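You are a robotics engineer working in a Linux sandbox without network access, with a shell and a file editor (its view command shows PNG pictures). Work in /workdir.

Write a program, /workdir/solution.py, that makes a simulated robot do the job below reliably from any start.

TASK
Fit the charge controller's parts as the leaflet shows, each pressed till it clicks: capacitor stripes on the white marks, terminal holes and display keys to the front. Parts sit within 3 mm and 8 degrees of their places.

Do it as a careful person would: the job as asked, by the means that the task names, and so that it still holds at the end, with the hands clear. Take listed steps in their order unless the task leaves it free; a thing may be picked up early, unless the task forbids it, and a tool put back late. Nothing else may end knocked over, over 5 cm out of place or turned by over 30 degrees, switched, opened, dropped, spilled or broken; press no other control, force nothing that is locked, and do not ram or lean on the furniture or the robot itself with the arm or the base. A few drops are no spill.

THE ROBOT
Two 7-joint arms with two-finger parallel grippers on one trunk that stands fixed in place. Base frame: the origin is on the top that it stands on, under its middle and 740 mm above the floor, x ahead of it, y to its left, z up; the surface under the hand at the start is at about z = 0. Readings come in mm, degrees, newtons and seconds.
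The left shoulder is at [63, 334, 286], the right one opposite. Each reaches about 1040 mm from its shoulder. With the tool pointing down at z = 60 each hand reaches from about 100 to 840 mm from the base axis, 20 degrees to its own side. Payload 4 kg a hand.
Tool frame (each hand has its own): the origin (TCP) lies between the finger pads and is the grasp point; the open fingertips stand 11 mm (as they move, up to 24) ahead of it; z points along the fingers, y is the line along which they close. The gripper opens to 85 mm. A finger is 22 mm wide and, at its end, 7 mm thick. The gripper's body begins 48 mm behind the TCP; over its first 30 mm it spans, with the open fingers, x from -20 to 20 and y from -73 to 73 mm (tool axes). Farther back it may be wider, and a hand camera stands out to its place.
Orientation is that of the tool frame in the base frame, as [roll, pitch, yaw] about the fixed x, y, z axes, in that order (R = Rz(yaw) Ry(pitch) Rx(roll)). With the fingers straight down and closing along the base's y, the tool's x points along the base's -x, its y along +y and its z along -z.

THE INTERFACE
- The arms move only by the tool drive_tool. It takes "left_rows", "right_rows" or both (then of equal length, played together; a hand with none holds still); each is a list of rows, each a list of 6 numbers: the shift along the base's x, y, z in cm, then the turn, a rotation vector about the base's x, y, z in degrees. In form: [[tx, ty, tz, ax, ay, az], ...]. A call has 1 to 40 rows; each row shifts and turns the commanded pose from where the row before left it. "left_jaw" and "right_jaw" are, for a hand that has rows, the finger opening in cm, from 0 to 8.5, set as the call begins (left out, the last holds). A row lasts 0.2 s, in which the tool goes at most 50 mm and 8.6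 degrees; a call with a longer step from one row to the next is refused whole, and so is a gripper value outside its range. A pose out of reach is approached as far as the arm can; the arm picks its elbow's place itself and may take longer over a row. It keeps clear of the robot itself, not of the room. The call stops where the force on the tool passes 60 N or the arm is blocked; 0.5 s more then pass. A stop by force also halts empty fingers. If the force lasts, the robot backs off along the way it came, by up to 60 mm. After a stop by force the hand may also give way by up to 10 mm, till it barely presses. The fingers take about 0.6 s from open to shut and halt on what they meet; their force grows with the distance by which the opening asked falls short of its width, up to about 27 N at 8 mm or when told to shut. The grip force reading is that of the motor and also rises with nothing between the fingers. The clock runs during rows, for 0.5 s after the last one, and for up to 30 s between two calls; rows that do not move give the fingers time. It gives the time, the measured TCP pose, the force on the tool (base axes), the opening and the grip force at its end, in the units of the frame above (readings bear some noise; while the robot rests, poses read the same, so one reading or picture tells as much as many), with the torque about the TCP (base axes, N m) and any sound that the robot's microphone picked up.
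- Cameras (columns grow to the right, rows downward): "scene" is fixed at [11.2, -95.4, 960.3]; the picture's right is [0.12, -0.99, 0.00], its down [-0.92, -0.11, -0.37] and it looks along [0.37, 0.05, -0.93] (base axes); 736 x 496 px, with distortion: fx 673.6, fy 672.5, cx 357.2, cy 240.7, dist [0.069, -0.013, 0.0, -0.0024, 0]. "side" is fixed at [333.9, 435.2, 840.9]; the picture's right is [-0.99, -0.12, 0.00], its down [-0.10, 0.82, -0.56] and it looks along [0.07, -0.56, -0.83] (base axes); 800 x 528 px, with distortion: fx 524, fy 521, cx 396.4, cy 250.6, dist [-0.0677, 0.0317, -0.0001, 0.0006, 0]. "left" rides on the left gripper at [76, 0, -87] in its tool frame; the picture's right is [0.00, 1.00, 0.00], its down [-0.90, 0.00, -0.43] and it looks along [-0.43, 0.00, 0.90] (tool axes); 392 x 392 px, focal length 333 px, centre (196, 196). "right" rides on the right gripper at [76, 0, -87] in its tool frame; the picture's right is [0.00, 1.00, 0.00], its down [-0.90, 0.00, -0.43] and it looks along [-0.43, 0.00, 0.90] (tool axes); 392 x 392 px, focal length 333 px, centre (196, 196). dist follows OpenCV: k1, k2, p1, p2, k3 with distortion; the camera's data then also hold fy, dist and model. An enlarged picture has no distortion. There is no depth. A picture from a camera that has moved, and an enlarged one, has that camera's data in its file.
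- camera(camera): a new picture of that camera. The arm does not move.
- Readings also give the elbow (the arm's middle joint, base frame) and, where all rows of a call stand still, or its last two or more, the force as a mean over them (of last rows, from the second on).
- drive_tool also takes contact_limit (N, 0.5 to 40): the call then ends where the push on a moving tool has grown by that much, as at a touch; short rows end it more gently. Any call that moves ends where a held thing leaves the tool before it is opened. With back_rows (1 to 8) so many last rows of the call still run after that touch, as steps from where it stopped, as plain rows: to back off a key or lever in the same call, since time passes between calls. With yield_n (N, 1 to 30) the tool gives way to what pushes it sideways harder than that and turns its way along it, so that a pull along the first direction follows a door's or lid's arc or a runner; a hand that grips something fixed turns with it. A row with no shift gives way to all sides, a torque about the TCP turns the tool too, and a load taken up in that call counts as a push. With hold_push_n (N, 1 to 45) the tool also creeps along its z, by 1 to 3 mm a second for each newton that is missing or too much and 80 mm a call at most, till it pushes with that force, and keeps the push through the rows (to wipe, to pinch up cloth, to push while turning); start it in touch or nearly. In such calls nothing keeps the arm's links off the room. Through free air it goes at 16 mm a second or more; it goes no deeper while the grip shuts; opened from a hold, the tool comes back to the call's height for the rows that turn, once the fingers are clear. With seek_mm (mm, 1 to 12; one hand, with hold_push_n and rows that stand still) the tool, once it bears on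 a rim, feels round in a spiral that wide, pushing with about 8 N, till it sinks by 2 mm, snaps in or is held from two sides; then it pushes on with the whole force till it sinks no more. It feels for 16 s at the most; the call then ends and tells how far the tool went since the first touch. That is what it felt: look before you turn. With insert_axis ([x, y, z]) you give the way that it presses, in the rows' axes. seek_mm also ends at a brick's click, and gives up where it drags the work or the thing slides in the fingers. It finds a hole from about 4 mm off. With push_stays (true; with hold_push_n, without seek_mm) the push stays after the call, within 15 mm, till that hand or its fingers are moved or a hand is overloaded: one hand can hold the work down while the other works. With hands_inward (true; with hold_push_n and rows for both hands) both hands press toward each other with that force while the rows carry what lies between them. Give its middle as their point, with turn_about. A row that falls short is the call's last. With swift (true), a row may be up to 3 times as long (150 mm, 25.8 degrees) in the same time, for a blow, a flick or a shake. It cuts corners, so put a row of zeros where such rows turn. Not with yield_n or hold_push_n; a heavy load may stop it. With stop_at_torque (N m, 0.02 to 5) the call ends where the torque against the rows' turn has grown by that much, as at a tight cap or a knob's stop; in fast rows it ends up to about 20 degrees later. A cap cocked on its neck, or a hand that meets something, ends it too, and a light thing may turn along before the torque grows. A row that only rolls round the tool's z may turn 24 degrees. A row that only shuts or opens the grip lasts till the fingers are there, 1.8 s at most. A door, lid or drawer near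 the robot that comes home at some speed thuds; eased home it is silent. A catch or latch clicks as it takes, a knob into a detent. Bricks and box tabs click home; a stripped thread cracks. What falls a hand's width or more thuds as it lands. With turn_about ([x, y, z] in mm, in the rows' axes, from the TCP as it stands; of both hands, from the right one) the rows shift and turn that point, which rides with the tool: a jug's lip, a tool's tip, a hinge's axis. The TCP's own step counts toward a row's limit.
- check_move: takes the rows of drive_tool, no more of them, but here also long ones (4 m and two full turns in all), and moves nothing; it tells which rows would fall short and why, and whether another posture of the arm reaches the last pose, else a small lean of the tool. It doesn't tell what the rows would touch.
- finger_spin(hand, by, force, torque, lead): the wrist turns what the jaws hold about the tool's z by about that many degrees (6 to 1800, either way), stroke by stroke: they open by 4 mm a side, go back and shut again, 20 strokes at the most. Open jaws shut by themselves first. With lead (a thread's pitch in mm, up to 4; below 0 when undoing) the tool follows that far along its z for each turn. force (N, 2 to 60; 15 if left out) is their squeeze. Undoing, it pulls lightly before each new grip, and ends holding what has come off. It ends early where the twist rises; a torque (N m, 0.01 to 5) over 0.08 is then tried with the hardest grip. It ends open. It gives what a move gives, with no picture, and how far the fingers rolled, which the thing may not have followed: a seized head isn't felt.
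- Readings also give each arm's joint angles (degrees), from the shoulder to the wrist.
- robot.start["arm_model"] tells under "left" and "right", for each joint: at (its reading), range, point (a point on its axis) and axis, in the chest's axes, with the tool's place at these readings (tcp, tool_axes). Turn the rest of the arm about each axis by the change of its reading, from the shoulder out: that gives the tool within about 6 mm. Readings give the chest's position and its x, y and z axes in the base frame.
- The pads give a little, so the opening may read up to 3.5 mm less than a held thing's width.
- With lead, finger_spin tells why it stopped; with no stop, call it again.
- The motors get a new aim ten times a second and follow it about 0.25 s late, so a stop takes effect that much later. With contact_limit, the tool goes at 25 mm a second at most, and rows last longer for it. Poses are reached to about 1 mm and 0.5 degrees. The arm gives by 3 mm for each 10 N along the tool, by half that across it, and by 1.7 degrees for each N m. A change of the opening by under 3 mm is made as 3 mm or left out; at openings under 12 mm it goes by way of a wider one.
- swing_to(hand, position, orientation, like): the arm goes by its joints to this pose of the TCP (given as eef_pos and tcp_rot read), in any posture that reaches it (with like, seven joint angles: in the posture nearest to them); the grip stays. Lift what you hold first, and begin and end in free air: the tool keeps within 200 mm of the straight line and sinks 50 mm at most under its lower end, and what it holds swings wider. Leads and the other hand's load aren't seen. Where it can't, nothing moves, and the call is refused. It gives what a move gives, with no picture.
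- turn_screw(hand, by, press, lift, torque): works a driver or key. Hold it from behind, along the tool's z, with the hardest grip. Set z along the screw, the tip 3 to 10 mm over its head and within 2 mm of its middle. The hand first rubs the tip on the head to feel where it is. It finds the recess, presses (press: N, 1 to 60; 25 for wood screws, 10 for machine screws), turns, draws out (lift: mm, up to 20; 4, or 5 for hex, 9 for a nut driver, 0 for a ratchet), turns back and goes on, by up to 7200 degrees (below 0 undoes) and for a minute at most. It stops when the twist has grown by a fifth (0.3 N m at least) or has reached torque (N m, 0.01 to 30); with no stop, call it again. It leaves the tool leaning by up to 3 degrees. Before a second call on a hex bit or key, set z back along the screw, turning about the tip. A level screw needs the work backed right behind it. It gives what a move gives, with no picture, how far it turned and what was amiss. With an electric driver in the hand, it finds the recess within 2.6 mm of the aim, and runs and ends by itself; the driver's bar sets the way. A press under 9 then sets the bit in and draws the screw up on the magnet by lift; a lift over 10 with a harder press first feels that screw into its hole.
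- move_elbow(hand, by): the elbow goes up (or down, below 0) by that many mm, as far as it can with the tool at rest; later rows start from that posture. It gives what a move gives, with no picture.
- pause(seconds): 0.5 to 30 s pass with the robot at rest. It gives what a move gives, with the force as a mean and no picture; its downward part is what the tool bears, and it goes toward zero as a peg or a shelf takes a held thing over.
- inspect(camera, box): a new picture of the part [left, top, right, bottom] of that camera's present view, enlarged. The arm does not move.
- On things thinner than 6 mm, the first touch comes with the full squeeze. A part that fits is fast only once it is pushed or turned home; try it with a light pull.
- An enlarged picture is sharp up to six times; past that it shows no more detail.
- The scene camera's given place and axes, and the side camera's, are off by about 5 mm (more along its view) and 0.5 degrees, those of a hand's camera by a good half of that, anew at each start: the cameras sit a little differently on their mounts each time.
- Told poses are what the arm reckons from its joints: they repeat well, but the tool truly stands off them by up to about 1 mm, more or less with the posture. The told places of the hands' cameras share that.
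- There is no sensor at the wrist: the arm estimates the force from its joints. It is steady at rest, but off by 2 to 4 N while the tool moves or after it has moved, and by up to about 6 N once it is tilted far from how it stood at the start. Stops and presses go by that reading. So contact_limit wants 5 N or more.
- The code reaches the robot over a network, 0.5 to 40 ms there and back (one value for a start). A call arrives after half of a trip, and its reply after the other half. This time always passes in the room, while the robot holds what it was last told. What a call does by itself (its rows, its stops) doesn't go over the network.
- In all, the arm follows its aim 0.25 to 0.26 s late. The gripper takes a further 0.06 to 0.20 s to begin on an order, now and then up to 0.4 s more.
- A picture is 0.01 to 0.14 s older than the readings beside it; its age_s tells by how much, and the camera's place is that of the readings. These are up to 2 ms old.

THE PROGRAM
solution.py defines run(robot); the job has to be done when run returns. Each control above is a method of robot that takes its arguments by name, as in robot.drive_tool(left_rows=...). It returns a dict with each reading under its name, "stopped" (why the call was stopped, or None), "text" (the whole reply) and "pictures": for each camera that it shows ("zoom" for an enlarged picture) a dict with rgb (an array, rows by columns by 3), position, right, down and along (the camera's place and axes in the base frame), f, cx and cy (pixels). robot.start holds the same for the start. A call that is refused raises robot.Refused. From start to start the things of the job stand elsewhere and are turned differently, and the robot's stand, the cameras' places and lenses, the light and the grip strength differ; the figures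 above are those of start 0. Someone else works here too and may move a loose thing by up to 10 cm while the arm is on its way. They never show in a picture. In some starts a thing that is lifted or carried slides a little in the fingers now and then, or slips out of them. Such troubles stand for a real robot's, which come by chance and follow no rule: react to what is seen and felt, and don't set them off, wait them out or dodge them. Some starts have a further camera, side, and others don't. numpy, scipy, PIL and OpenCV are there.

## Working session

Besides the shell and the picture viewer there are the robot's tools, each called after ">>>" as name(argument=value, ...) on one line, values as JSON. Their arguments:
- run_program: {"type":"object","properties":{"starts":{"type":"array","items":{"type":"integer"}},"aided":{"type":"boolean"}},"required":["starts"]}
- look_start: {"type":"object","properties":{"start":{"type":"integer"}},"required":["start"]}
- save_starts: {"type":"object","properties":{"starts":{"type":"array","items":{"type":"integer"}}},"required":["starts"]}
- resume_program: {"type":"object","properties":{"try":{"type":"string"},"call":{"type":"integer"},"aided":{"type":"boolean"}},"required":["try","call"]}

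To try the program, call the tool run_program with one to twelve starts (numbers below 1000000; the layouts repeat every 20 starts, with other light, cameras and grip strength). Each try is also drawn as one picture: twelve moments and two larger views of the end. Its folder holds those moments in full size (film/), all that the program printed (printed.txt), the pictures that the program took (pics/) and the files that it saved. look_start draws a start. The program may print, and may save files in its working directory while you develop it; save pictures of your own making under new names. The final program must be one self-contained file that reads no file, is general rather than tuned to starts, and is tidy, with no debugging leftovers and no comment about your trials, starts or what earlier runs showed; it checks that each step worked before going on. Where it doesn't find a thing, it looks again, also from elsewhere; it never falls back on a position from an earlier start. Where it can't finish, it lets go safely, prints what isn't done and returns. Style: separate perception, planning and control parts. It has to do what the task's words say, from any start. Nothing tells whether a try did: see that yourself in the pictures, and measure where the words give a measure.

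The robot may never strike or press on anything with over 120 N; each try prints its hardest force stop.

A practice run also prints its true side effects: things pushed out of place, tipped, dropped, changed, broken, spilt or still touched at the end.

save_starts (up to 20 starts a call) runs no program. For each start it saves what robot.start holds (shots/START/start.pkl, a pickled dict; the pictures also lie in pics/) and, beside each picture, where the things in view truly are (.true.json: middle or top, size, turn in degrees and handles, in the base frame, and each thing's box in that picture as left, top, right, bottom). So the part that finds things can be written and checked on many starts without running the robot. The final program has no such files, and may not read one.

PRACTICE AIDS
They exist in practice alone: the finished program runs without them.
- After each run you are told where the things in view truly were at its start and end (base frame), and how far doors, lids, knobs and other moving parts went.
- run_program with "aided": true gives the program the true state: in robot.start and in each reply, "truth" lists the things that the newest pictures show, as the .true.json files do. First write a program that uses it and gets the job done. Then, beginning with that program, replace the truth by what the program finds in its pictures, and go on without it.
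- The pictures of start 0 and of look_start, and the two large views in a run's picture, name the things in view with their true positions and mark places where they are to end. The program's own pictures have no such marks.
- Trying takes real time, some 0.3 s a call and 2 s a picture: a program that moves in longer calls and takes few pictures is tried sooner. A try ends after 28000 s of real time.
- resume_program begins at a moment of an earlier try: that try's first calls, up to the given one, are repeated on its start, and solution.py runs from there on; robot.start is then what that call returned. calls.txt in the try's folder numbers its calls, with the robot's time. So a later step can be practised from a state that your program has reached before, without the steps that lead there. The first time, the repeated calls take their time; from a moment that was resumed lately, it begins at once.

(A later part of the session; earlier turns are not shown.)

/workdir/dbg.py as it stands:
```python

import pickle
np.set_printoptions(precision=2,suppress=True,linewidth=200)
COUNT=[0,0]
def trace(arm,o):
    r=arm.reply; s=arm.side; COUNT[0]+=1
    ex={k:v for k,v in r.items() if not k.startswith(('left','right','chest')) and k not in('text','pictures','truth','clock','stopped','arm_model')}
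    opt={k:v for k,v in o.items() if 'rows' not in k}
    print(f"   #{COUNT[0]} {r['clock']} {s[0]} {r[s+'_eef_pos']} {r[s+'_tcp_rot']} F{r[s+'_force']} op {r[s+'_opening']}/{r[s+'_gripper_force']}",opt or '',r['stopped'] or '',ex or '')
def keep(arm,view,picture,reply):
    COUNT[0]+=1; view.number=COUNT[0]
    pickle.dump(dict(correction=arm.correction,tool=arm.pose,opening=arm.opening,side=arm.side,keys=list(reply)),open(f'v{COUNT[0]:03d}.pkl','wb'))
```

View /workdir/pics/a.png

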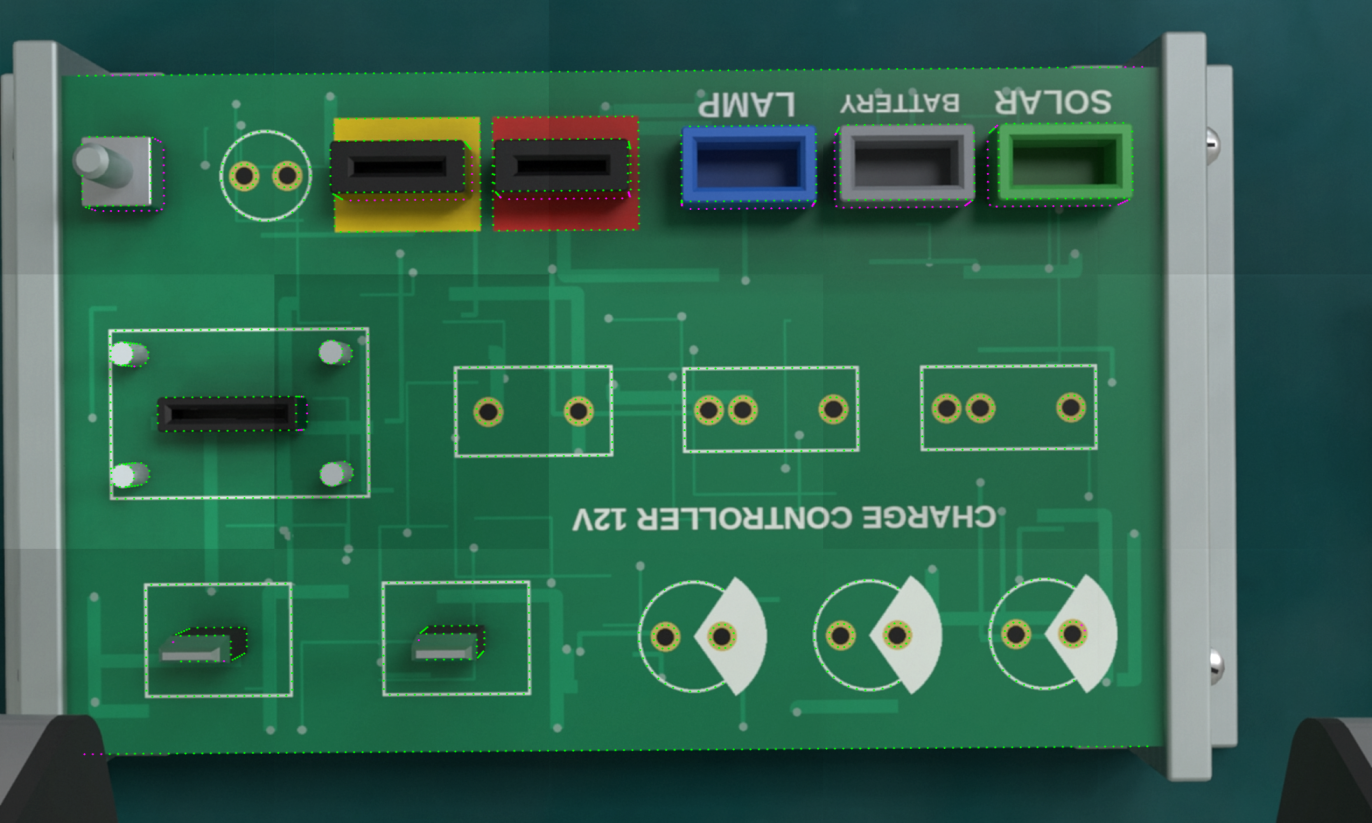

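```bash
cd /workdir && ls && wc -l src/*.py dbg.py exp1.py dev.py && ls runs && ls runs/008_start0 | head -20 && ls runs/008_start0/pics | head -20 && ls runs/008_start0/pics | wc -l
```

```text
V.pkl
an1.py
ba.py
ba2.py
dbg.py
dev.py
exlib.py
exp1.py
pics
runs
shots
solution.py
src
start0
t1.py
t2.py
t3.py
t4.py
t5.py
t6.py
   14 src/00_head.py
  234 src/10_geometry.py
  180 src/20_models.py
   49 src/30_perception.py
  109 src/31_edges.py
   64 src/32_search.py
   23 src/33_calib.py
  106 src/50_arm.py
   12 dbg.py
   60 exp1.py
   36 dev.py
  887 total
002_start3
003_start0
004_start0
005_start0
006_start0
007_start0
008_start0
calls.txt
film
film.png
held0.pkl
held1.pkl
held10.pkl
held11.pkl
held12.pkl
held13.pkl
held14.pkl
held15.pkl
held2.pkl
held3.pkl
held4.pkl
held5.pkl
held6.pkl
held7.pkl
held8.pkl
held9.pkl
pics
000_left.json
000_left.png
000_right.json
000_right.png
000_scene.json
000_scene.png
000_side.json
000_side.png
004_zoom.json
004_zoom.png
006_zoom.json
006_zoom.png
009_zoom.json
009_zoom.png
011_zoom.json
011_zoom.png
014_zoom.json
014_zoom.png
017_zoom.json
017_zoom.png
192
```

```bash
cd /workdir && cat src/00_head.py src/10_geometry.py src/20_models.py
```

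```text
"""Fits the parts of a charge controller onto its board, in the leaflet's order.

The file has five parts: geometry, the models of the things, perception,
planning and control. Lengths are in mm, angles in degrees, forces in N.
A pose is a 4 x 4 matrix that maps a thing's own frame into the base frame.
"""
from dataclasses import dataclass, field

import cv2
import numpy as np
from scipy.ndimage import gaussian_filter1d
from scipy.optimize import least_squares
from scipy.spatial.transform import Rotation


# ==========================================================================
# Geometry
# ==========================================================================

UP = np.array([0.0, 0.0, 1.0])


def shift(x=0.0, y=0.0, z=0.0):
    pose = np.eye(4)
    pose[:3, 3] = x, y, z
    return pose


def turn(x=0.0, y=0.0, z=0.0):
    """The pose that turns by the rotation vector (x, y, z)."""
    pose = np.eye(4)
    pose[:3, :3] = cv2.Rodrigues(np.radians([x, y, z], dtype=float))[0]
    return pose


def nudge(step):
    """The pose for six numbers: a shift and a rotation vector."""
    return shift(*step[:3]) @ turn(*step[3:])


def inverse(pose):
    back = np.eye(4)
    back[:3, :3] = pose[:3, :3].T
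    back[:3, 3] = -pose[:3, :3].T @ pose[:3, 3]
    return back


def carry(pose, points):
    return np.asarray(points, float) @ pose[:3, :3].T + pose[:3, 3]


def rotation_vector(matrix):
    return Rotation.from_matrix(matrix[:3, :3]).as_rotvec(degrees=True)


def offset(start, end):
    """The six numbers that nudge `start` into `end`, in the axes of `start`."""
    between = inverse(start) @ end
    return np.r_[between[:3, 3], rotation_vector(between)]


def unit(vectors):
    return vectors / np.maximum(np.linalg.norm(vectors, axis=-1, keepdims=True), 1e-9)


def dot(a, b):
    return np.einsum("...i,...i->...", a, b)


def heading(pose):
    """The direction of the pose's x axis, seen from above."""
    return float(np.degrees(np.arctan2(pose[1, 0], pose[0, 0])))


def lean(pose):
    """The angle between the pose's z axis and the vertical."""
    return float(np.degrees(np.arccos(np.clip(pose[2, 2], -1, 1))))


def wrapped(angle, period=360.0):
    return (angle + period / 2) % period - period / 2


@dataclass
class Solid:
    """A box, or a cylinder round its z axis. A very thin one is a print; a stroke is a print's outline alone."""
    pose: np.ndarray
    half: np.ndarray
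    colour: tuple
    round: bool = False
    bevel: float = 0.0
    weight: float = 1.0
    stroke: bool = False


PRINT = 0.02


def box(middle, size, colour, bevel=0.0, weight=1.0, turned=(0, 0, 0)):
    return Solid(shift(*middle) @ turn(*turned), np.array(size) / 2, colour, False, bevel, weight)


def block(x, y, bottom, top, width, depth, colour, bevel=0.0, weight=1.0):
    return box((x, y, (bottom + top) / 2), (width, depth, top - bottom), colour, bevel, weight)


def post(x, y, bottom, top, diameter, colour, bevel=0.0, weight=1.0):
    half = np.array([diameter, diameter, top - bottom]) / 2
    return Solid(shift(x, y, (bottom + top) / 2), half, colour, True, bevel, weight)


def patch(x, y, z, width, depth, colour, weight=1.0):
    return block(x, y, z, z + PRINT, width, depth, colour, 0.0, weight)


def spot(x, y, z, diameter, colour, weight=1.0):
    return post(x, y, z, z + PRINT, diameter, colour, 0.0, weight)


def stroke(solid):
    solid.stroke = True
    return solid


def edge_samples(solid, spacing):
    """Points on a solid's edges: rows of point, tangent and the two faces' normals."""
    core = np.maximum(solid.half - solid.bevel, 0.0)
    flat = solid.half[2] < PRINT
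    ends = (1,) if flat else (1, -1)
    axes, rows = np.eye(3), []

    def along(half):
        count = max(int(round(2 * half / spacing)), 1)
        return ((np.arange(count) + 0.5) / count * 2 - 1)[:, None] * max(half - 0.3, 0.0)

    if solid.round:
        count = max(int(2 * np.pi * solid.half[0] / spacing), 12)
        angle = (np.arange(count) + 0.5) * 2 * np.pi / count
        radial = np.c_[np.cos(angle), np.sin(angle), np.zeros(count)]
        for end in ends:
            rows.append((radial * core[0] + end * core[2] * UP, np.cross(UP, radial), end * UP, radial))
        if solid.half[2] > 1:
            for sense in (1, -1):
                rows.append((along(core[2]) * UP, sense * UP, np.zeros(3), np.zeros(3)))
    else:
        for run, first, second in ((0, 2, 1), (1, 2, 0), (2, 0, 1)):
            if run == 2 and solid.half[2] < 1:
                continue
            for one in (ends if first == 2 else (1, -1)):
                for other in (1, -1):
                    corner = one * core[first] * axes[first] + other * core[second] * axes[second]
                    rows.append((corner + along(core[run]) * axes[run], axes[run],
                                 one * axes[first], other * axes[second]))
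    samples = np.concatenate([np.stack(np.broadcast_arrays(*row), axis=1) for row in rows])
    samples = samples @ solid.pose[:3, :3].T
    samples[:, 0] += solid.pose[:3, 3]
    return samples


class Shape:
    """A rigid thing made of solids."""

    def __init__(self, solids, spacing=1.0):
        self.solids = solids
        self.poses = np.array([s.pose for s in solids])
        self.halves = np.array([s.half for s in solids])
        self.rounds = np.array([s.round for s in solids])
        self.bevels = np.array([s.bevel for s in solids])
        self.strokes = np.array([s.stroke for s in solids])
        self.colours = np.array([s.colour for s in solids], float)
        edged = [i for i, s in enumerate(solids) if s.weight > 0]
        samples = [edge_samples(solids[i], spacing) for i in edged]
        self.edges = np.concatenate(samples + [np.zeros((0, 4, 3))])
        self.owners = np.repeat(edged, [len(s) for s in samples]).astype(int)
        self.weights = np.array([s.weight for s in solids])[self.owners]

    def outline(self, eye):
        """The edges that face an eye, all in the shape's frame.

        Gives points, tangents, the directions that lead off the solid, and
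        the samples' numbers.
        """
        point, tangent, first, second = np.moveaxis(self.edges, 1, 0)
        sight = unit(eye - point)
        across = unit(np.cross(tangent, sight))
        flank = ~first.any(axis=1)
        faces = (dot(first, sight) > 0.02).astype(int) + (dot(second, sight) > 0.02)
        flat = self.halves[self.owners, 2] < PRINT
        bevel = self.bevels[self.owners]
        outward = np.where(flat[:, None], second, first + second)
        away = across * np.where(flank | (dot(across, outward) > 0), 1, -1)[:, None]
        reach = np.where(flank, self.halves[self.owners, 0], bevel)
        bulge = np.where((faces == 2)[:, None], unit(first + second), away)
        seen = np.where(flat, dot(first, sight) > 0.15, flank | (faces > 0))
        index = np.flatnonzero(seen)
        crease = (faces == 2) & ~flat
        return (point + bulge * reach[:, None])[index], tangent[index], away[index], index, crease[index]


class Scene:
    """Shapes at their poses, to cast rays at."""

    def __init__(self, placed):
        filled = ~np.concatenate([shape.strokes for shape, _ in placed])
        self.poses = np.concatenate([pose @ shape.poses for shape, pose in placed])[filled]
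        self.halves, self.rounds, self.bevels, self.colours = (
            np.concatenate([getattr(shape, name) for shape, _ in placed])[filled]
            for name in ("halves", "rounds", "bevels", "colours"))
        self.things = np.repeat(np.arange(len(placed)), [len(shape.solids) for shape, _ in placed])[filled]

    def cast(self, eyes, rays, shrink=0.0):
        """For each ray: the distance to the first hit, the solid's number (or -1), the normal."""
        eyes = np.broadcast_to(eyes, rays.shape)
        middles = self.poses[:, :3, 3]
        ahead = rays @ middles.T - dot(eyes, rays)[:, None]
        apart = dot(middles, middles) - 2 * eyes @ middles.T + dot(eyes, eyes)[:, None]
        ray, solid = np.nonzero(apart - ahead ** 2 < dot(self.halves, self.halves) + 0.01)
        axes = self.poses[solid, :3, :3]
        origin = np.einsum("nij,ni->nj", axes, eyes[ray] - middles[solid])
        way = np.einsum("nij,ni->nj", axes, rays[ray])
        way[np.abs(way) < 1e-9] = 1e-9
        half = np.maximum(self.halves[solid] - shrink * self.bevels[solid, None], PRINT / 2)
        slack = half / np.abs(way)
        enter, leave = -origin / way - slack, -origin / way + slack
        curved = self.rounds[solid]
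        a, b = dot(way[curved, :2], way[curved, :2]), dot(origin[curved, :2], way[curved, :2])
        room = b ** 2 - a * (dot(origin[curved, :2], origin[curved, :2]) - half[curved, 0] ** 2)
        width = np.where(room > 0, np.sqrt(np.abs(room)), -1.0) / a
        enter[curved, :2], leave[curved, :2] = (-b / a - width)[:, None], (-b / a + width)[:, None]
        depth = enter.max(axis=1)
        hits = np.flatnonzero((depth < leave.min(axis=1)) & (depth > 0))
        hits = hits[np.argsort(-depth[hits])]
        face = enter[hits].argmax(axis=1)
        normal = -np.sign(way[hits]) * np.eye(3)[face]
        side = curved[hits] & (face < 2)
        normal[side] = unit((origin[hits] + depth[hits, None] * way[hits])[side] * (1, 1, 0))
        distance, number, normals = np.full(len(rays), np.inf), np.full(len(rays), -1), np.zeros(rays.shape)
        distance[ray[hits]], number[ray[hits]] = depth[hits], solid[hits]
        normals[ray[hits]] = np.einsum("nij,nj->ni", axes[hits], normal)
        return distance, number, normals

    def paint(self, eyes, rays, background):
        """The colour that each ray meets, roughly shaded, and the solid's number."""
        _, number, normal = self.cast(eyes, rays, shrink=0.25)
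        colour = self.colours[number] * (0.62 + 0.38 * normal[:, 2:])
        colour[number < 0] = background
        return colour, number


# ==========================================================================
# Models. The board's and the trays' frames have x to the right, y to the
# back and z up, with the origin in the top face. A part's frame has the same
# axes when it is fitted, with the origin under the middle of its body.
# ==========================================================================

TABLE, FOAM, STEEL = (20, 85, 82), (135, 136, 140), (150, 155, 155)
LACQUER, WHITE, GOLD, BLACK = (35, 115, 72), (195, 200, 198), (175, 155, 80), (28, 28, 30)
RED, YELLOW, ORANGE = (175, 35, 35), (195, 165, 20), (195, 98, 28)
GREEN, GREY, BLUE, NAVY = (62, 150, 62), (115, 120, 128), (42, 88, 172), (36, 42, 105)
COPPER, SCREEN = (170, 115, 35), (135, 160, 105)

BOARD_HEIGHT = 30.0
TRAY_HEIGHT = 12.0


def board_solids():
    solids = [block(-1, 0, -4, -PRINT, 196, 120, LACQUER, weight=0.3)]
    for side in (1, -1):
        solids += [block(-1 + side * 97.5, 0, -30, 11, 7, 127, STEEL, 0.5, 0.0),
                   block(-1 + side * 107, 0, -30, -27, 40, 127, STEEL, 0.5, 0.0)]
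    for x, y, width, depth in ((27, 40, 25.8, 19.8), (69, 40, 25.8, 19.8), (-71, 0, 30.7, 14.7),
                               (-29, 0, 30.7, 14.7), (13, 0, 27.7, 15.8), (65, 0, 45.7, 29.8)):
        solids.append(stroke(patch(x, y, 0, width, depth, WHITE)))
    solids.append(stroke(spot(60, -42, 0, 15.9, WHITE)))
    for x in (-77, -46, -15):
        solids.append(stroke(spot(x, 40, 0, 19.5, WHITE)))
        for angle in range(-45, 46, 15):
            middle = carry(shift(x, 40, 0.06) @ turn(z=angle), (-7.3, 0, 0))
            solids.append(box(middle, (10.6, 3.6, PRINT), WHITE, weight=0.0, turned=(0, 0, angle)))
    holes = [(x + d, 40) for x in (-77, -46, -15) for d in (-5, 5)]
    holes += [(x + d, 0) for x in (-71, -29) for d in (-11, 5, 11)]
    holes += [(5, 0), (21, 0), (56.2, -42), (63.8, -42)]
    for x, y in holes:
        solids += [stroke(spot(x, y, 0.09, 4.25, GOLD)), spot(x, y, 0.09, 5.2, GOLD, 0.0), spot(x, y, 0.12, 3.15, BLACK, 0.0)]
    for x, colour in ((-79, GREEN), (-52, GREY), (-25, BLUE)):
        solids += [block(x, -42, 0, 10, 23, 13, colour, 0.5, 0.3),
                   patch(x, -42, 10, 17.2, 6.8, tuple(0.45 * np.array(colour)), 0.0)]
    for x, colour in ((7, RED), (35, YELLOW)):
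        solids += [patch(x, -42, 0, 25.8, 20, colour), block(x, -42, 0, 10, 23, 9, BLACK, 0.5, 0.3)]
    solids.append(block(65, 0, 0, 8, 24, 5.8, BLACK, 0.4, 0.3))
    solids += [post(65 + x, y, 0, 8, 4, WHITE, 0.0, 0.3) for x in (-18, 18) for y in (-10.5, 10.5)]
    solids += [block(84, -42, 0, 7, 12, 12, STEEL, 0.3, 0.3), post(84, -42, 7, 19.5, 6, STEEL, 0.7, 0.0)]
    for x in (27, 69):
        solids += [block(x, 40, 0, 10, 10, 4.5, BLACK, 0.3, 0.3), block(x, 40, 10, 16, 10, 2.5, STEEL, 0.5, 0.0)]
    return solids


def pins(places, length=4.0):
    return [post(x, 0, -length, 0, 2.0, STEEL, 0.0, 0.0) for x in places]


def fuse_solids(colour):
    blades = [block(x, 0, -6, 0, 5, 1.2, STEEL, 0.0, 0.0) for x in (-4.6, 4.6)]
    return [block(0, 0, 0, 13, 19, 5, colour, 0.5), patch(0, 0, 13, 6, 3.5, tuple(0.6 * np.array(colour)), 0.0)] + blades


def terminal_solids(colour):
    solids = [block(0, 0, 0, 13.6, 20, 13, colour, 0.6), block(0, 0, -7, 0, 16.6, 6.2, colour, 0.5, 0.3)]
    for x in (-5, 5):
        solids += [post(x, 1.2, 13.6, 14.0, 4.8, STEEL, 0.0, 0.3),
                   box((x, -6.5, 6), (6, 6, PRINT), BLACK, turned=(90, 0, 0))]
    return solids


def relay_solids():
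    return [block(0, 0, 0, 22, 29, 12.7, ORANGE, 0.6), patch(-10.5, 0, 22, 5, 9, BLACK)] + pins((-11, 5, 11))


def capacitor_solids():
    solids = [post(0, 0, 0, 30, 18, NAVY, 1.0), spot(0, 0, 30, 13.8, WHITE)]
    for angle in (-24, 0, 24):
        middle = carry(turn(z=angle), (-7.95, 0, 15.1))
        solids.append(box(middle, (2.3, 3.7, 29.9), WHITE, 0.3, 0.2, (0, 0, angle)))
    return solids + pins((-5, 5))


def buzzer_solids():
    return [post(0, 0, 0, 10, 14, BLACK, 0.5), spot(0, 0, 10, 3, GOLD, 2.0)] + pins((-3.8, 3.8))


def knob_solids():
    return [post(0, 0, 0, 5, 16.8, WHITE, 0.0, 0.5), post(0, 0, 5, 14, 16, WHITE, 0.0, 0.3), post(0, 0, 14, 15, 14.8, WHITE)]


def heat_sink_solids():
    fins = [block(3.8 * i, 0, 0, 26, 1.3, 18, BLACK) for i in range(-3, 4)]
    return fins + [block(0, 0, 0, 26, 16, 9, BLACK), block(0, 0, 0, 26, 23, 2, BLACK)]


def choke_solids():
    solids = [block(0, 0, 0, 3, 26, 14, BLACK, 0.4)]
    for angle in range(0, 360, 20):
        ring = shift(z=16) @ turn(y=angle) @ shift(x=8.7)
        solids.append(Solid(ring, np.array([4.4, 4.4, 2.3]), COPPER, True, 0.0, 0.15))
    return solids + pins((-8, 8))


def display_solids():
    solids = [block(0, 0, 0, 1.6, 44, 28, BLUE), block(0, 3.5, 1.6, 9, 40, 19, BLACK, 0.4),
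              patch(0, 3.5, 9, 36.4, 15.4, SCREEN), block(0, 0, -6, 0, 18, 1.5, BLACK, 0.0, 0.0)]
    return solids + [post(x, -10, 1.6, 5.5, 4.5, WHITE) for x in (-12, 0, 12)]


BOARD = Shape(board_solids(), spacing=1.5)
TRAY = Shape([block(0, 0, -TRAY_HEIGHT, 0, 148, 148, FOAM, 1.5)], spacing=4.0)


@dataclass(eq=False)
class Kind:
    """A kind of part.

    height: of its body. lead: how far it travels into its seat. width: between
    the fingers. tips: the fingertips' height over the body's underside.
    period: the smallest turn after which it fits again. lengthwise: whether
    the fingers close along its x axis.
    """
    name: str
    shape: Shape
    height: float
    lead: float
    width: float
    tips: float
    period: float
    lengthwise: bool = False


RED_FUSE = Kind("red fuse", Shape(fuse_solids(RED), 0.7), 13, 6, 5, 3.0, 180)
YELLOW_FUSE = Kind("yellow fuse", Shape(fuse_solids(YELLOW), 0.7), 13, 6, 5, 3.0, 180)
BUZZER = Kind("buzzer", Shape(buzzer_solids(), 0.7), 10, 4, 14, 2.0, 180)
DISPLAY = Kind("display module", Shape(display_solids()), 9, 6, 40, 3.0, 360, True)
GREEN_BLOCK = Kind("green terminal block", Shape(terminal_solids(GREEN)), 14, 7, 13, 3.0, 360)
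GREY_BLOCK = Kind("grey terminal block", Shape(terminal_solids(GREY)), 14, 7, 13, 3.0, 360)
BLUE_BLOCK = Kind("blue terminal block", Shape(terminal_solids(BLUE)), 14, 7, 13, 3.0, 360)
KNOB = Kind("menu knob", Shape(knob_solids(), 0.7), 15, 10, 17, 3.0, 180)
RELAY = Kind("relay", Shape(relay_solids()), 22, 4, 12.7, 5.0, 360)
CHOKE = Kind("ring choke", Shape(choke_solids()), 29, 4, 9, 6.0, 180)
HEAT_SINK = Kind("heat sink", Shape(heat_sink_solids(), 1.5), 26, 16, 18, 8.0, 180)
CAPACITOR = Kind("capacitor", Shape(capacitor_solids()), 30, 4, 18, 10.0, 360)

# The leaflet's steps in their order: each part with its seat on the board.
LEAFLET = (
    (RED_FUSE, (7, -42, 10)), (YELLOW_FUSE, (35, -42, 10)),
    (BUZZER, (60, -42, 0)),
    (DISPLAY, (65, 0, 8)),
    (GREEN_BLOCK, (-79, -42, 10)), (GREY_BLOCK, (-52, -42, 10)), (BLUE_BLOCK, (-25, -42, 10)),
    (KNOB, (84, -42, 9)),
    (RELAY, (-71, 0, 0)), (RELAY, (-29, 0, 0)),
    (CHOKE, (13, 0, 0)),
    (HEAT_SINK, (27, 40, 0)), (HEAT_SINK, (69, 40, 0)),
    (CAPACITOR, (-77, 40, 0)), (CAPACITOR, (-46, 40, 0)), (CAPACITOR, (-15, 40, 0)),
)

# The kit's two trays: each part with its slot and the way it is packed.
PACKING = (
    ((CAPACITOR, -50, 55, 0), (CAPACITOR, 0, 55, 180),
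     (RELAY, -50, 0, 0), (GREY_BLOCK, 0, 0, 0), (RELAY, 50, 0, 180),
     (BLUE_BLOCK, -50, -55, 0), (YELLOW_FUSE, 0, -55, 0), (GREEN_BLOCK, 50, -55, 180)),
    ((CAPACITOR, -50, 55, 0), (HEAT_SINK, 0, 55, 0), (HEAT_SINK, 50, 55, 0),
     (CHOKE, -50, 0, 0), (DISPLAY, 50, 0, 0),
     (BUZZER, -50, -55, 0), (RED_FUSE, 0, -55, 0), (KNOB, 50, -55, 0)),
)


def fingertip(opening):
    """How far the fingertips stand ahead of the TCP."""
    link = 57.15
    return 24.3 - link + np.sqrt(link ** 2 - (opening / 2 - 5.7) ** 2)


def gripper_shape(opening):
    """The fingers in the tool's frame."""
    tip, solids = fingertip(opening), []
    for side in (1, -1):
        solids += [block(0, side * (opening / 2 + 3.5), tip - 37.5, tip, 22, 7, (70, 72, 72), weight=0.0),
                   block(0, side * (opening / 2 + 10.5), tip - 37.5, tip - 5, 18, 7, BLACK, weight=0.0),
                   block(0, side * (opening / 2 + 21), -70, tip - 34, 39, 39, BLACK, weight=0.0)]
    return Shape(solids)
```

```bash
cd /workdir && cat src/30_perception.py src/31_edges.py src/32_search.py src/33_calib.py
```

```text
# ==========================================================================
# Perception
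# ==========================================================================

class View:
    """A picture with its camera's pose and lens."""

    def __init__(self, picture, correction=np.eye(4)):
        self.rgb = np.asarray(picture["rgb"], np.float32)
        axes = np.array([picture["right"], picture["down"], picture["along"]], float).T
        self.told = shift(*picture["position"])
        self.told[:3, :3] = Rotation.from_matrix(axes).as_matrix()
        self.pose = self.told @ correction
        self.focal = np.array([picture["f"], picture.get("fy", picture["f"])], float)
        self.centre = np.array([picture["cx"], picture["cy"]], float) - 0.5
        self.dist = np.array(picture.get("dist", np.zeros(5)), float)
        self.size = np.array(self.rgb.shape[1::-1])

    @property
    def eye(self):
        return self.pose[:3, 3]

    def project(self, points):
        local = (np.asarray(points, float) - self.eye) @ self.pose[:3, :3]
        flat = local[..., :2] / np.maximum(local[..., 2:], 1.0)
        if self.dist.any():
            k1, k2, p1, p2, k3 = self.dist
            x, y = np.moveaxis(flat, -1, 0)
            r2 = np.minimum(x * x + y * y, 1.0)
            gain = 1 + r2 * (k1 + r2 * (k2 + r2 * k3))
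            flat = np.stack([x * gain + 2 * p1 * x * y + p2 * (r2 + 2 * x * x),
                             y * gain + p1 * (r2 + 2 * y * y) + 2 * p2 * x * y], axis=-1)
        return flat * self.focal + self.centre

    def rays(self, pixels):
        flat = (np.asarray(pixels, float) - self.centre) / self.focal
        if self.dist.any():
            flat = cv2.undistortPoints(flat.reshape(-1, 1, 2), np.eye(3), self.dist).reshape(flat.shape)
        return unit(np.concatenate([flat, np.ones_like(flat[..., :1])], axis=-1)) @ self.pose[:3, :3].T

    def inside(self, pixels, margin=0.0):
        return ((pixels >= margin) & (pixels <= self.size - 1 - margin)).all(axis=-1)

    def sample(self, pixels):
        """The colours at a two-dimensional array of pixels."""
        return cv2.remap(self.rgb, pixels.astype(np.float32), None, cv2.INTER_LINEAR,
                         borderMode=cv2.BORDER_REPLICATE)


OPPONENT = np.array([[0.29, 0.29, 0.29], [0.71, -0.71, 0.0], [0.41, 0.41, -0.82]]).T


@dataclass
class Edges:
    """A shape's visible edge points, and where a picture shows them."""
    view: View
    points: np.ndarray
    normals: np.ndarray
    found: np.ndarray
    weights: np.ndarray
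    expected: np.ndarray

    def misses(self, pose):
        """How far, in pixels, each point lies off its edge with the shape at that pose."""
        return dot(self.view.project(carry(pose, self.points)) - self.found, self.normals)


def find_edges(view, shape, pose, scene, reach):
    """Looks for the shape's edges within `reach` mm of where they would be."""
    points, tangents, away, index, crease = shape.outline(carry(inverse(pose), view.eye))
    world = carry(pose, points)
    pixels = view.project(world)
    depth = np.linalg.norm(world - view.eye, axis=1)
    keep = np.flatnonzero(view.inside(pixels, 4))
    keep = keep[scene.cast(view.eye, unit(world[keep] - view.eye), shrink=0.5)[0] > depth[keep] - 0.5]
    points, tangents, away, index, crease, pixels, depth = (
        a[keep] for a in (points, tangents, away, index, crease, pixels, depth))
    if not len(keep):
        return Edges(view, points, pixels, pixels, depth, depth)
    run = unit(view.project(carry(pose, points + 0.1 * tangents)) - pixels)
    normals = run[:, ::-1] * (1, -1)
    scale = view.focal[0] / np.median(depth)

    gap = max(0.3 * scale, 0.6)
    sides = np.concatenate([pixels - gap * normals, pixels + gap * normals])
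    before, behind = np.split(scene.paint(view.eye, view.rays(sides), TABLE)[0], 2)
    owners = shape.owners[index]
    strokes = shape.strokes[owners]
    alone = np.minimum(*(np.linalg.norm(side - shape.colours[owners], axis=1) for side in (before, behind))) > 40
    line_contrast = 0.5 * (shape.colours[owners] - LACQUER) * (alone | (shape.halves[owners, 0] < 3))[:, None]
    contrast = np.where(strokes[:, None], line_contrast, behind - before) @ OPPONENT
    strength = np.linalg.norm(contrast, axis=1)

    span = max(reach * scale, 1.5)
    step = max(0.5, span / 24)
    sharp, soft = max(0.7, step) / step, max(0.3 * scale, 0.7, step) / step
    margin = int(2.5 * soft) + 1
    steps = np.arange(-int(span / step) - margin - 1, int(span / step) + margin + 2) * step
    line = pixels[:, None] + steps[:, None] * normals[:, None]
    profile = sum(view.sample(line + s * 0.3 * scale * run[:, None]) for s in (-1, 0, 1)) / 3 @ OPPONENT
    profile -= profile.mean(axis=1, keepdims=True)
    slope = np.where(strokes[:, None, None], -3 * soft ** 2 * gaussian_filter1d(profile, soft, 1, order=2),
                     2.5 * sharp * gaussian_filter1d(profile, sharp, 1, order=1))[:, margin:-margin]
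    steps = steps[margin:-margin]
    size = np.linalg.norm(slope, axis=2)
    agree = np.maximum(dot(slope, unit(contrast)[:, None]), 0)
    score = np.where((strength > 22)[:, None], agree ** 2 / np.maximum(size, 1e-3), size)
    peak = (score[:, 1:-1] >= score[:, :-2]) & (score[:, 1:-1] > score[:, 2:])
    rating = peak * score[:, 1:-1] * np.exp(-0.5 * (steps[1:-1] / span) ** 2)
    best, row = rating.argmax(axis=1) + 1, np.arange(len(keep))
    low, top, high = (score[row, best + d] for d in (-1, 0, 1))
    fine = np.clip(0.5 * (low - high) / np.minimum(low - 2 * top + high, -1e-6), -0.5, 0.5)
    found = pixels + (steps[best] + fine * step)[:, None] * normals
    expected = shape.weights[index] * np.where(crease, 0.3, 1.0) * np.clip(strength / 25, 0, 1)
    clear = rating.any(axis=1) * np.clip((top - 1.5) / np.clip(0.15 * strength, 4, 10), 0, 1)
    return Edges(view, points, normals, found, expected * clear, expected)


@dataclass
class Fit:
    """A fitted pose; how much of the expected outline bears it out, and how much was in view."""
    pose: np.ndarray
    support: float
    extent: float
    edges: list


EDGE_NOISE = 1.0


def fit_pose(views, shape, guess, spread, others=(), reaches=(2.0, 1.0, 0.5), prior=None):
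    """Moves a shape from `guess` till its edges lie on those of the pictures.

    `spread` is how far it may be from `prior` in its own axes (three shifts,
    three turns); `others` are the shapes round it, with their poses.
    """
    pose, prior = guess, guess if prior is None else prior
    stiffness = np.diag(1 / np.maximum(spread, 1e-3) ** 2)
    for reach in reaches:
        scene = Scene([(shape, pose), *others])
        edges = [find_edges(view, shape, pose, scene, reach) for view in views]
        scales = [view.focal[0] / np.linalg.norm(pose[:3, 3] - view.eye) for view in views]
        for cut in (1.2, 0.8, 0.6):
            matrix, pull = stiffness.copy(), stiffness @ offset(pose, prior)
            for some, scale in zip(edges, scales):
                miss = some.misses(pose)
                slopes = np.stack([some.misses(pose @ nudge(0.01 * e)) - miss for e in np.eye(6)], 1) / 0.01
                trust = np.maximum(1 - (miss / max(cut * reach * scale, 1.2)) ** 2, 0) ** 2
                weight = some.weights * trust / max(EDGE_NOISE, 0.25 * scale) ** 2
                matrix += slopes.T @ (weight[:, None] * slopes)
                pull -= slopes.T @ (weight * miss)
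            pose = pose @ nudge(np.linalg.solve(matrix, pull))
    extent = sum(some.expected.sum() for some in edges)
    borne = sum(some.weights[np.abs(some.misses(pose)) < max(0.35 * scale, 0.8)].sum()
                for some, scale in zip(edges, scales))
    return Fit(pose, borne / max(extent, 1e-6), extent, edges)


def level_grid(middle, radius, cell):
    """The points of a level square round `middle`: rows run along y, columns along x."""
    steps = np.arange(-int(radius / cell), int(radius / cell) + 1) * cell
    x, y = np.meshgrid(steps, steps)
    return np.stack([x, y, np.zeros_like(x)], axis=-1) + middle


def flattened(view, grid, cell):
    """The picture as it falls on a level grid; what it doesn't show is taken as table."""
    pixels = view.project(grid)
    blur = 0.4 * cell * view.focal[0] / np.linalg.norm(grid.mean(axis=(0, 1)) - view.eye)
    colours = cv2.remap(cv2.GaussianBlur(view.rgb, (0, 0), max(blur, 0.3)), pixels.astype(np.float32), None,
                        cv2.INTER_LINEAR)
    colours[~view.inside(pixels)] = TABLE
    return colours


def likeness(colours):
    """Colours in the form in which they are compared: brightness counts less than hue."""
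    return cv2.GaussianBlur((np.sqrt(colours) * 12 @ OPPONENT).astype(np.float32), (0, 0), 0.7)


def search(view, placed, middle, radius, headings, cell, margin=8.0):
    """Finds the level pose, within `radius` of `middle`, at which a group of shapes looks most like the picture.

    Gives the correlation and the pose.
    """
    middle = np.asarray(middle, float)
    size = max(np.abs(carry(pose, shape.edges[:, 0])[:, :2]).max() for shape, pose in placed) * 1.42 + margin
    window, area = level_grid(middle, size, cell), level_grid(middle, int(size / cell) * cell + radius, cell)
    picture = likeness(flattened(view, area, cell))
    rays = unit(window - view.eye).reshape(-1, 3)
    rim = cv2.getStructuringElement(cv2.MORPH_ELLIPSE, (2 * int(margin / cell) + 1,) * 2)
    best = -1.0, shift(*middle)
    for angle in headings:
        pose = shift(*middle) @ turn(z=angle)
        colours, number = Scene([(shape, pose @ at) for shape, at in placed]).paint(view.eye, rays, TABLE)
        mask = cv2.dilate((number >= 0).reshape(window.shape[:2]).astype(np.uint8), rim)
        scores = correlation(picture, likeness(colours.reshape(window.shape)), mask)
        row, column = np.unravel_index(scores.argmax(), scores.shape)
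        if scores[row, column] > best[0]:
            half = len(window) // 2
            best = float(scores[row, column]), shift(*area[row + half, column + half]) @ turn(z=angle)
    return best


def correlation(picture, template, mask):
    """The normalised correlation of a masked template; flat regions score low."""
    mask = mask.astype(np.float32)
    count = mask.sum()
    template = (template - (template * mask[..., None]).sum(axis=(0, 1)) / count) * mask[..., None]
    power = float((template ** 2).sum())
    spread = cv2.matchTemplate((picture ** 2).sum(axis=2), mask, cv2.TM_CCORR)
    for channel in cv2.split(picture):
        spread -= cv2.matchTemplate(channel, mask, cv2.TM_CCORR) ** 2 / count
    return cv2.matchTemplate(picture, template, cv2.TM_CCORR) / np.sqrt(power * np.maximum(spread, 0.25 * power))


def locate(view, placed, middle, radius, headings):
    """A coarse search for a large thing, then a finer one."""
    _, pose = search(view, placed, middle, radius, headings, 4.0, 12.0)
    return search(view, placed, pose[:3, 3], 8.0, heading(pose) + np.arange(-6, 6.1, 1.5), 2.0)


def calibrate(views, board):
    """Finds how a hand's camera truly sits on its mount, from pictures of the board in several postures.

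    Gives the camera's correction, the board's pose and the least support of any picture.
    """
    fits = []
    for view in views:
        _, guess = search(view, [(BOARD, np.eye(4))], board[:3, 3], 20.0, heading(board) + np.arange(-3, 3.1, 1.5), 1.5)
        fits.append(fit_pose([view], BOARD, guess, (8, 8, 8, 1, 1, 2), reaches=(3.0, 2.0, 1.0, 0.5)))
    start = shift(*fits[0].pose[:2, 3], BOARD_HEIGHT) @ turn(z=heading(fits[0].pose))

    def misfit(values):
        correction, pose = nudge(values[:6]), start @ nudge(values[6:])
        rows = [values / (3, 3, 5, 0.3, 0.3, 0.3, 20, 20, 0.7, 0.05, 0.05, 5)]
        for view, fit in zip(views, fits):
            seen = view.told @ correction @ inverse(view.pose) @ fit.pose
            rows.append(offset(pose, seen) / (0.25, 0.25, 0.25, 0.12, 0.12, 0.05))
        return np.concatenate(rows)

    values = least_squares(misfit, np.zeros(12), loss="soft_l1", f_scale=2.0).x
    return nudge(values[:6]), start @ nudge(values[6:]), min(fit.support for fit in fits)
```

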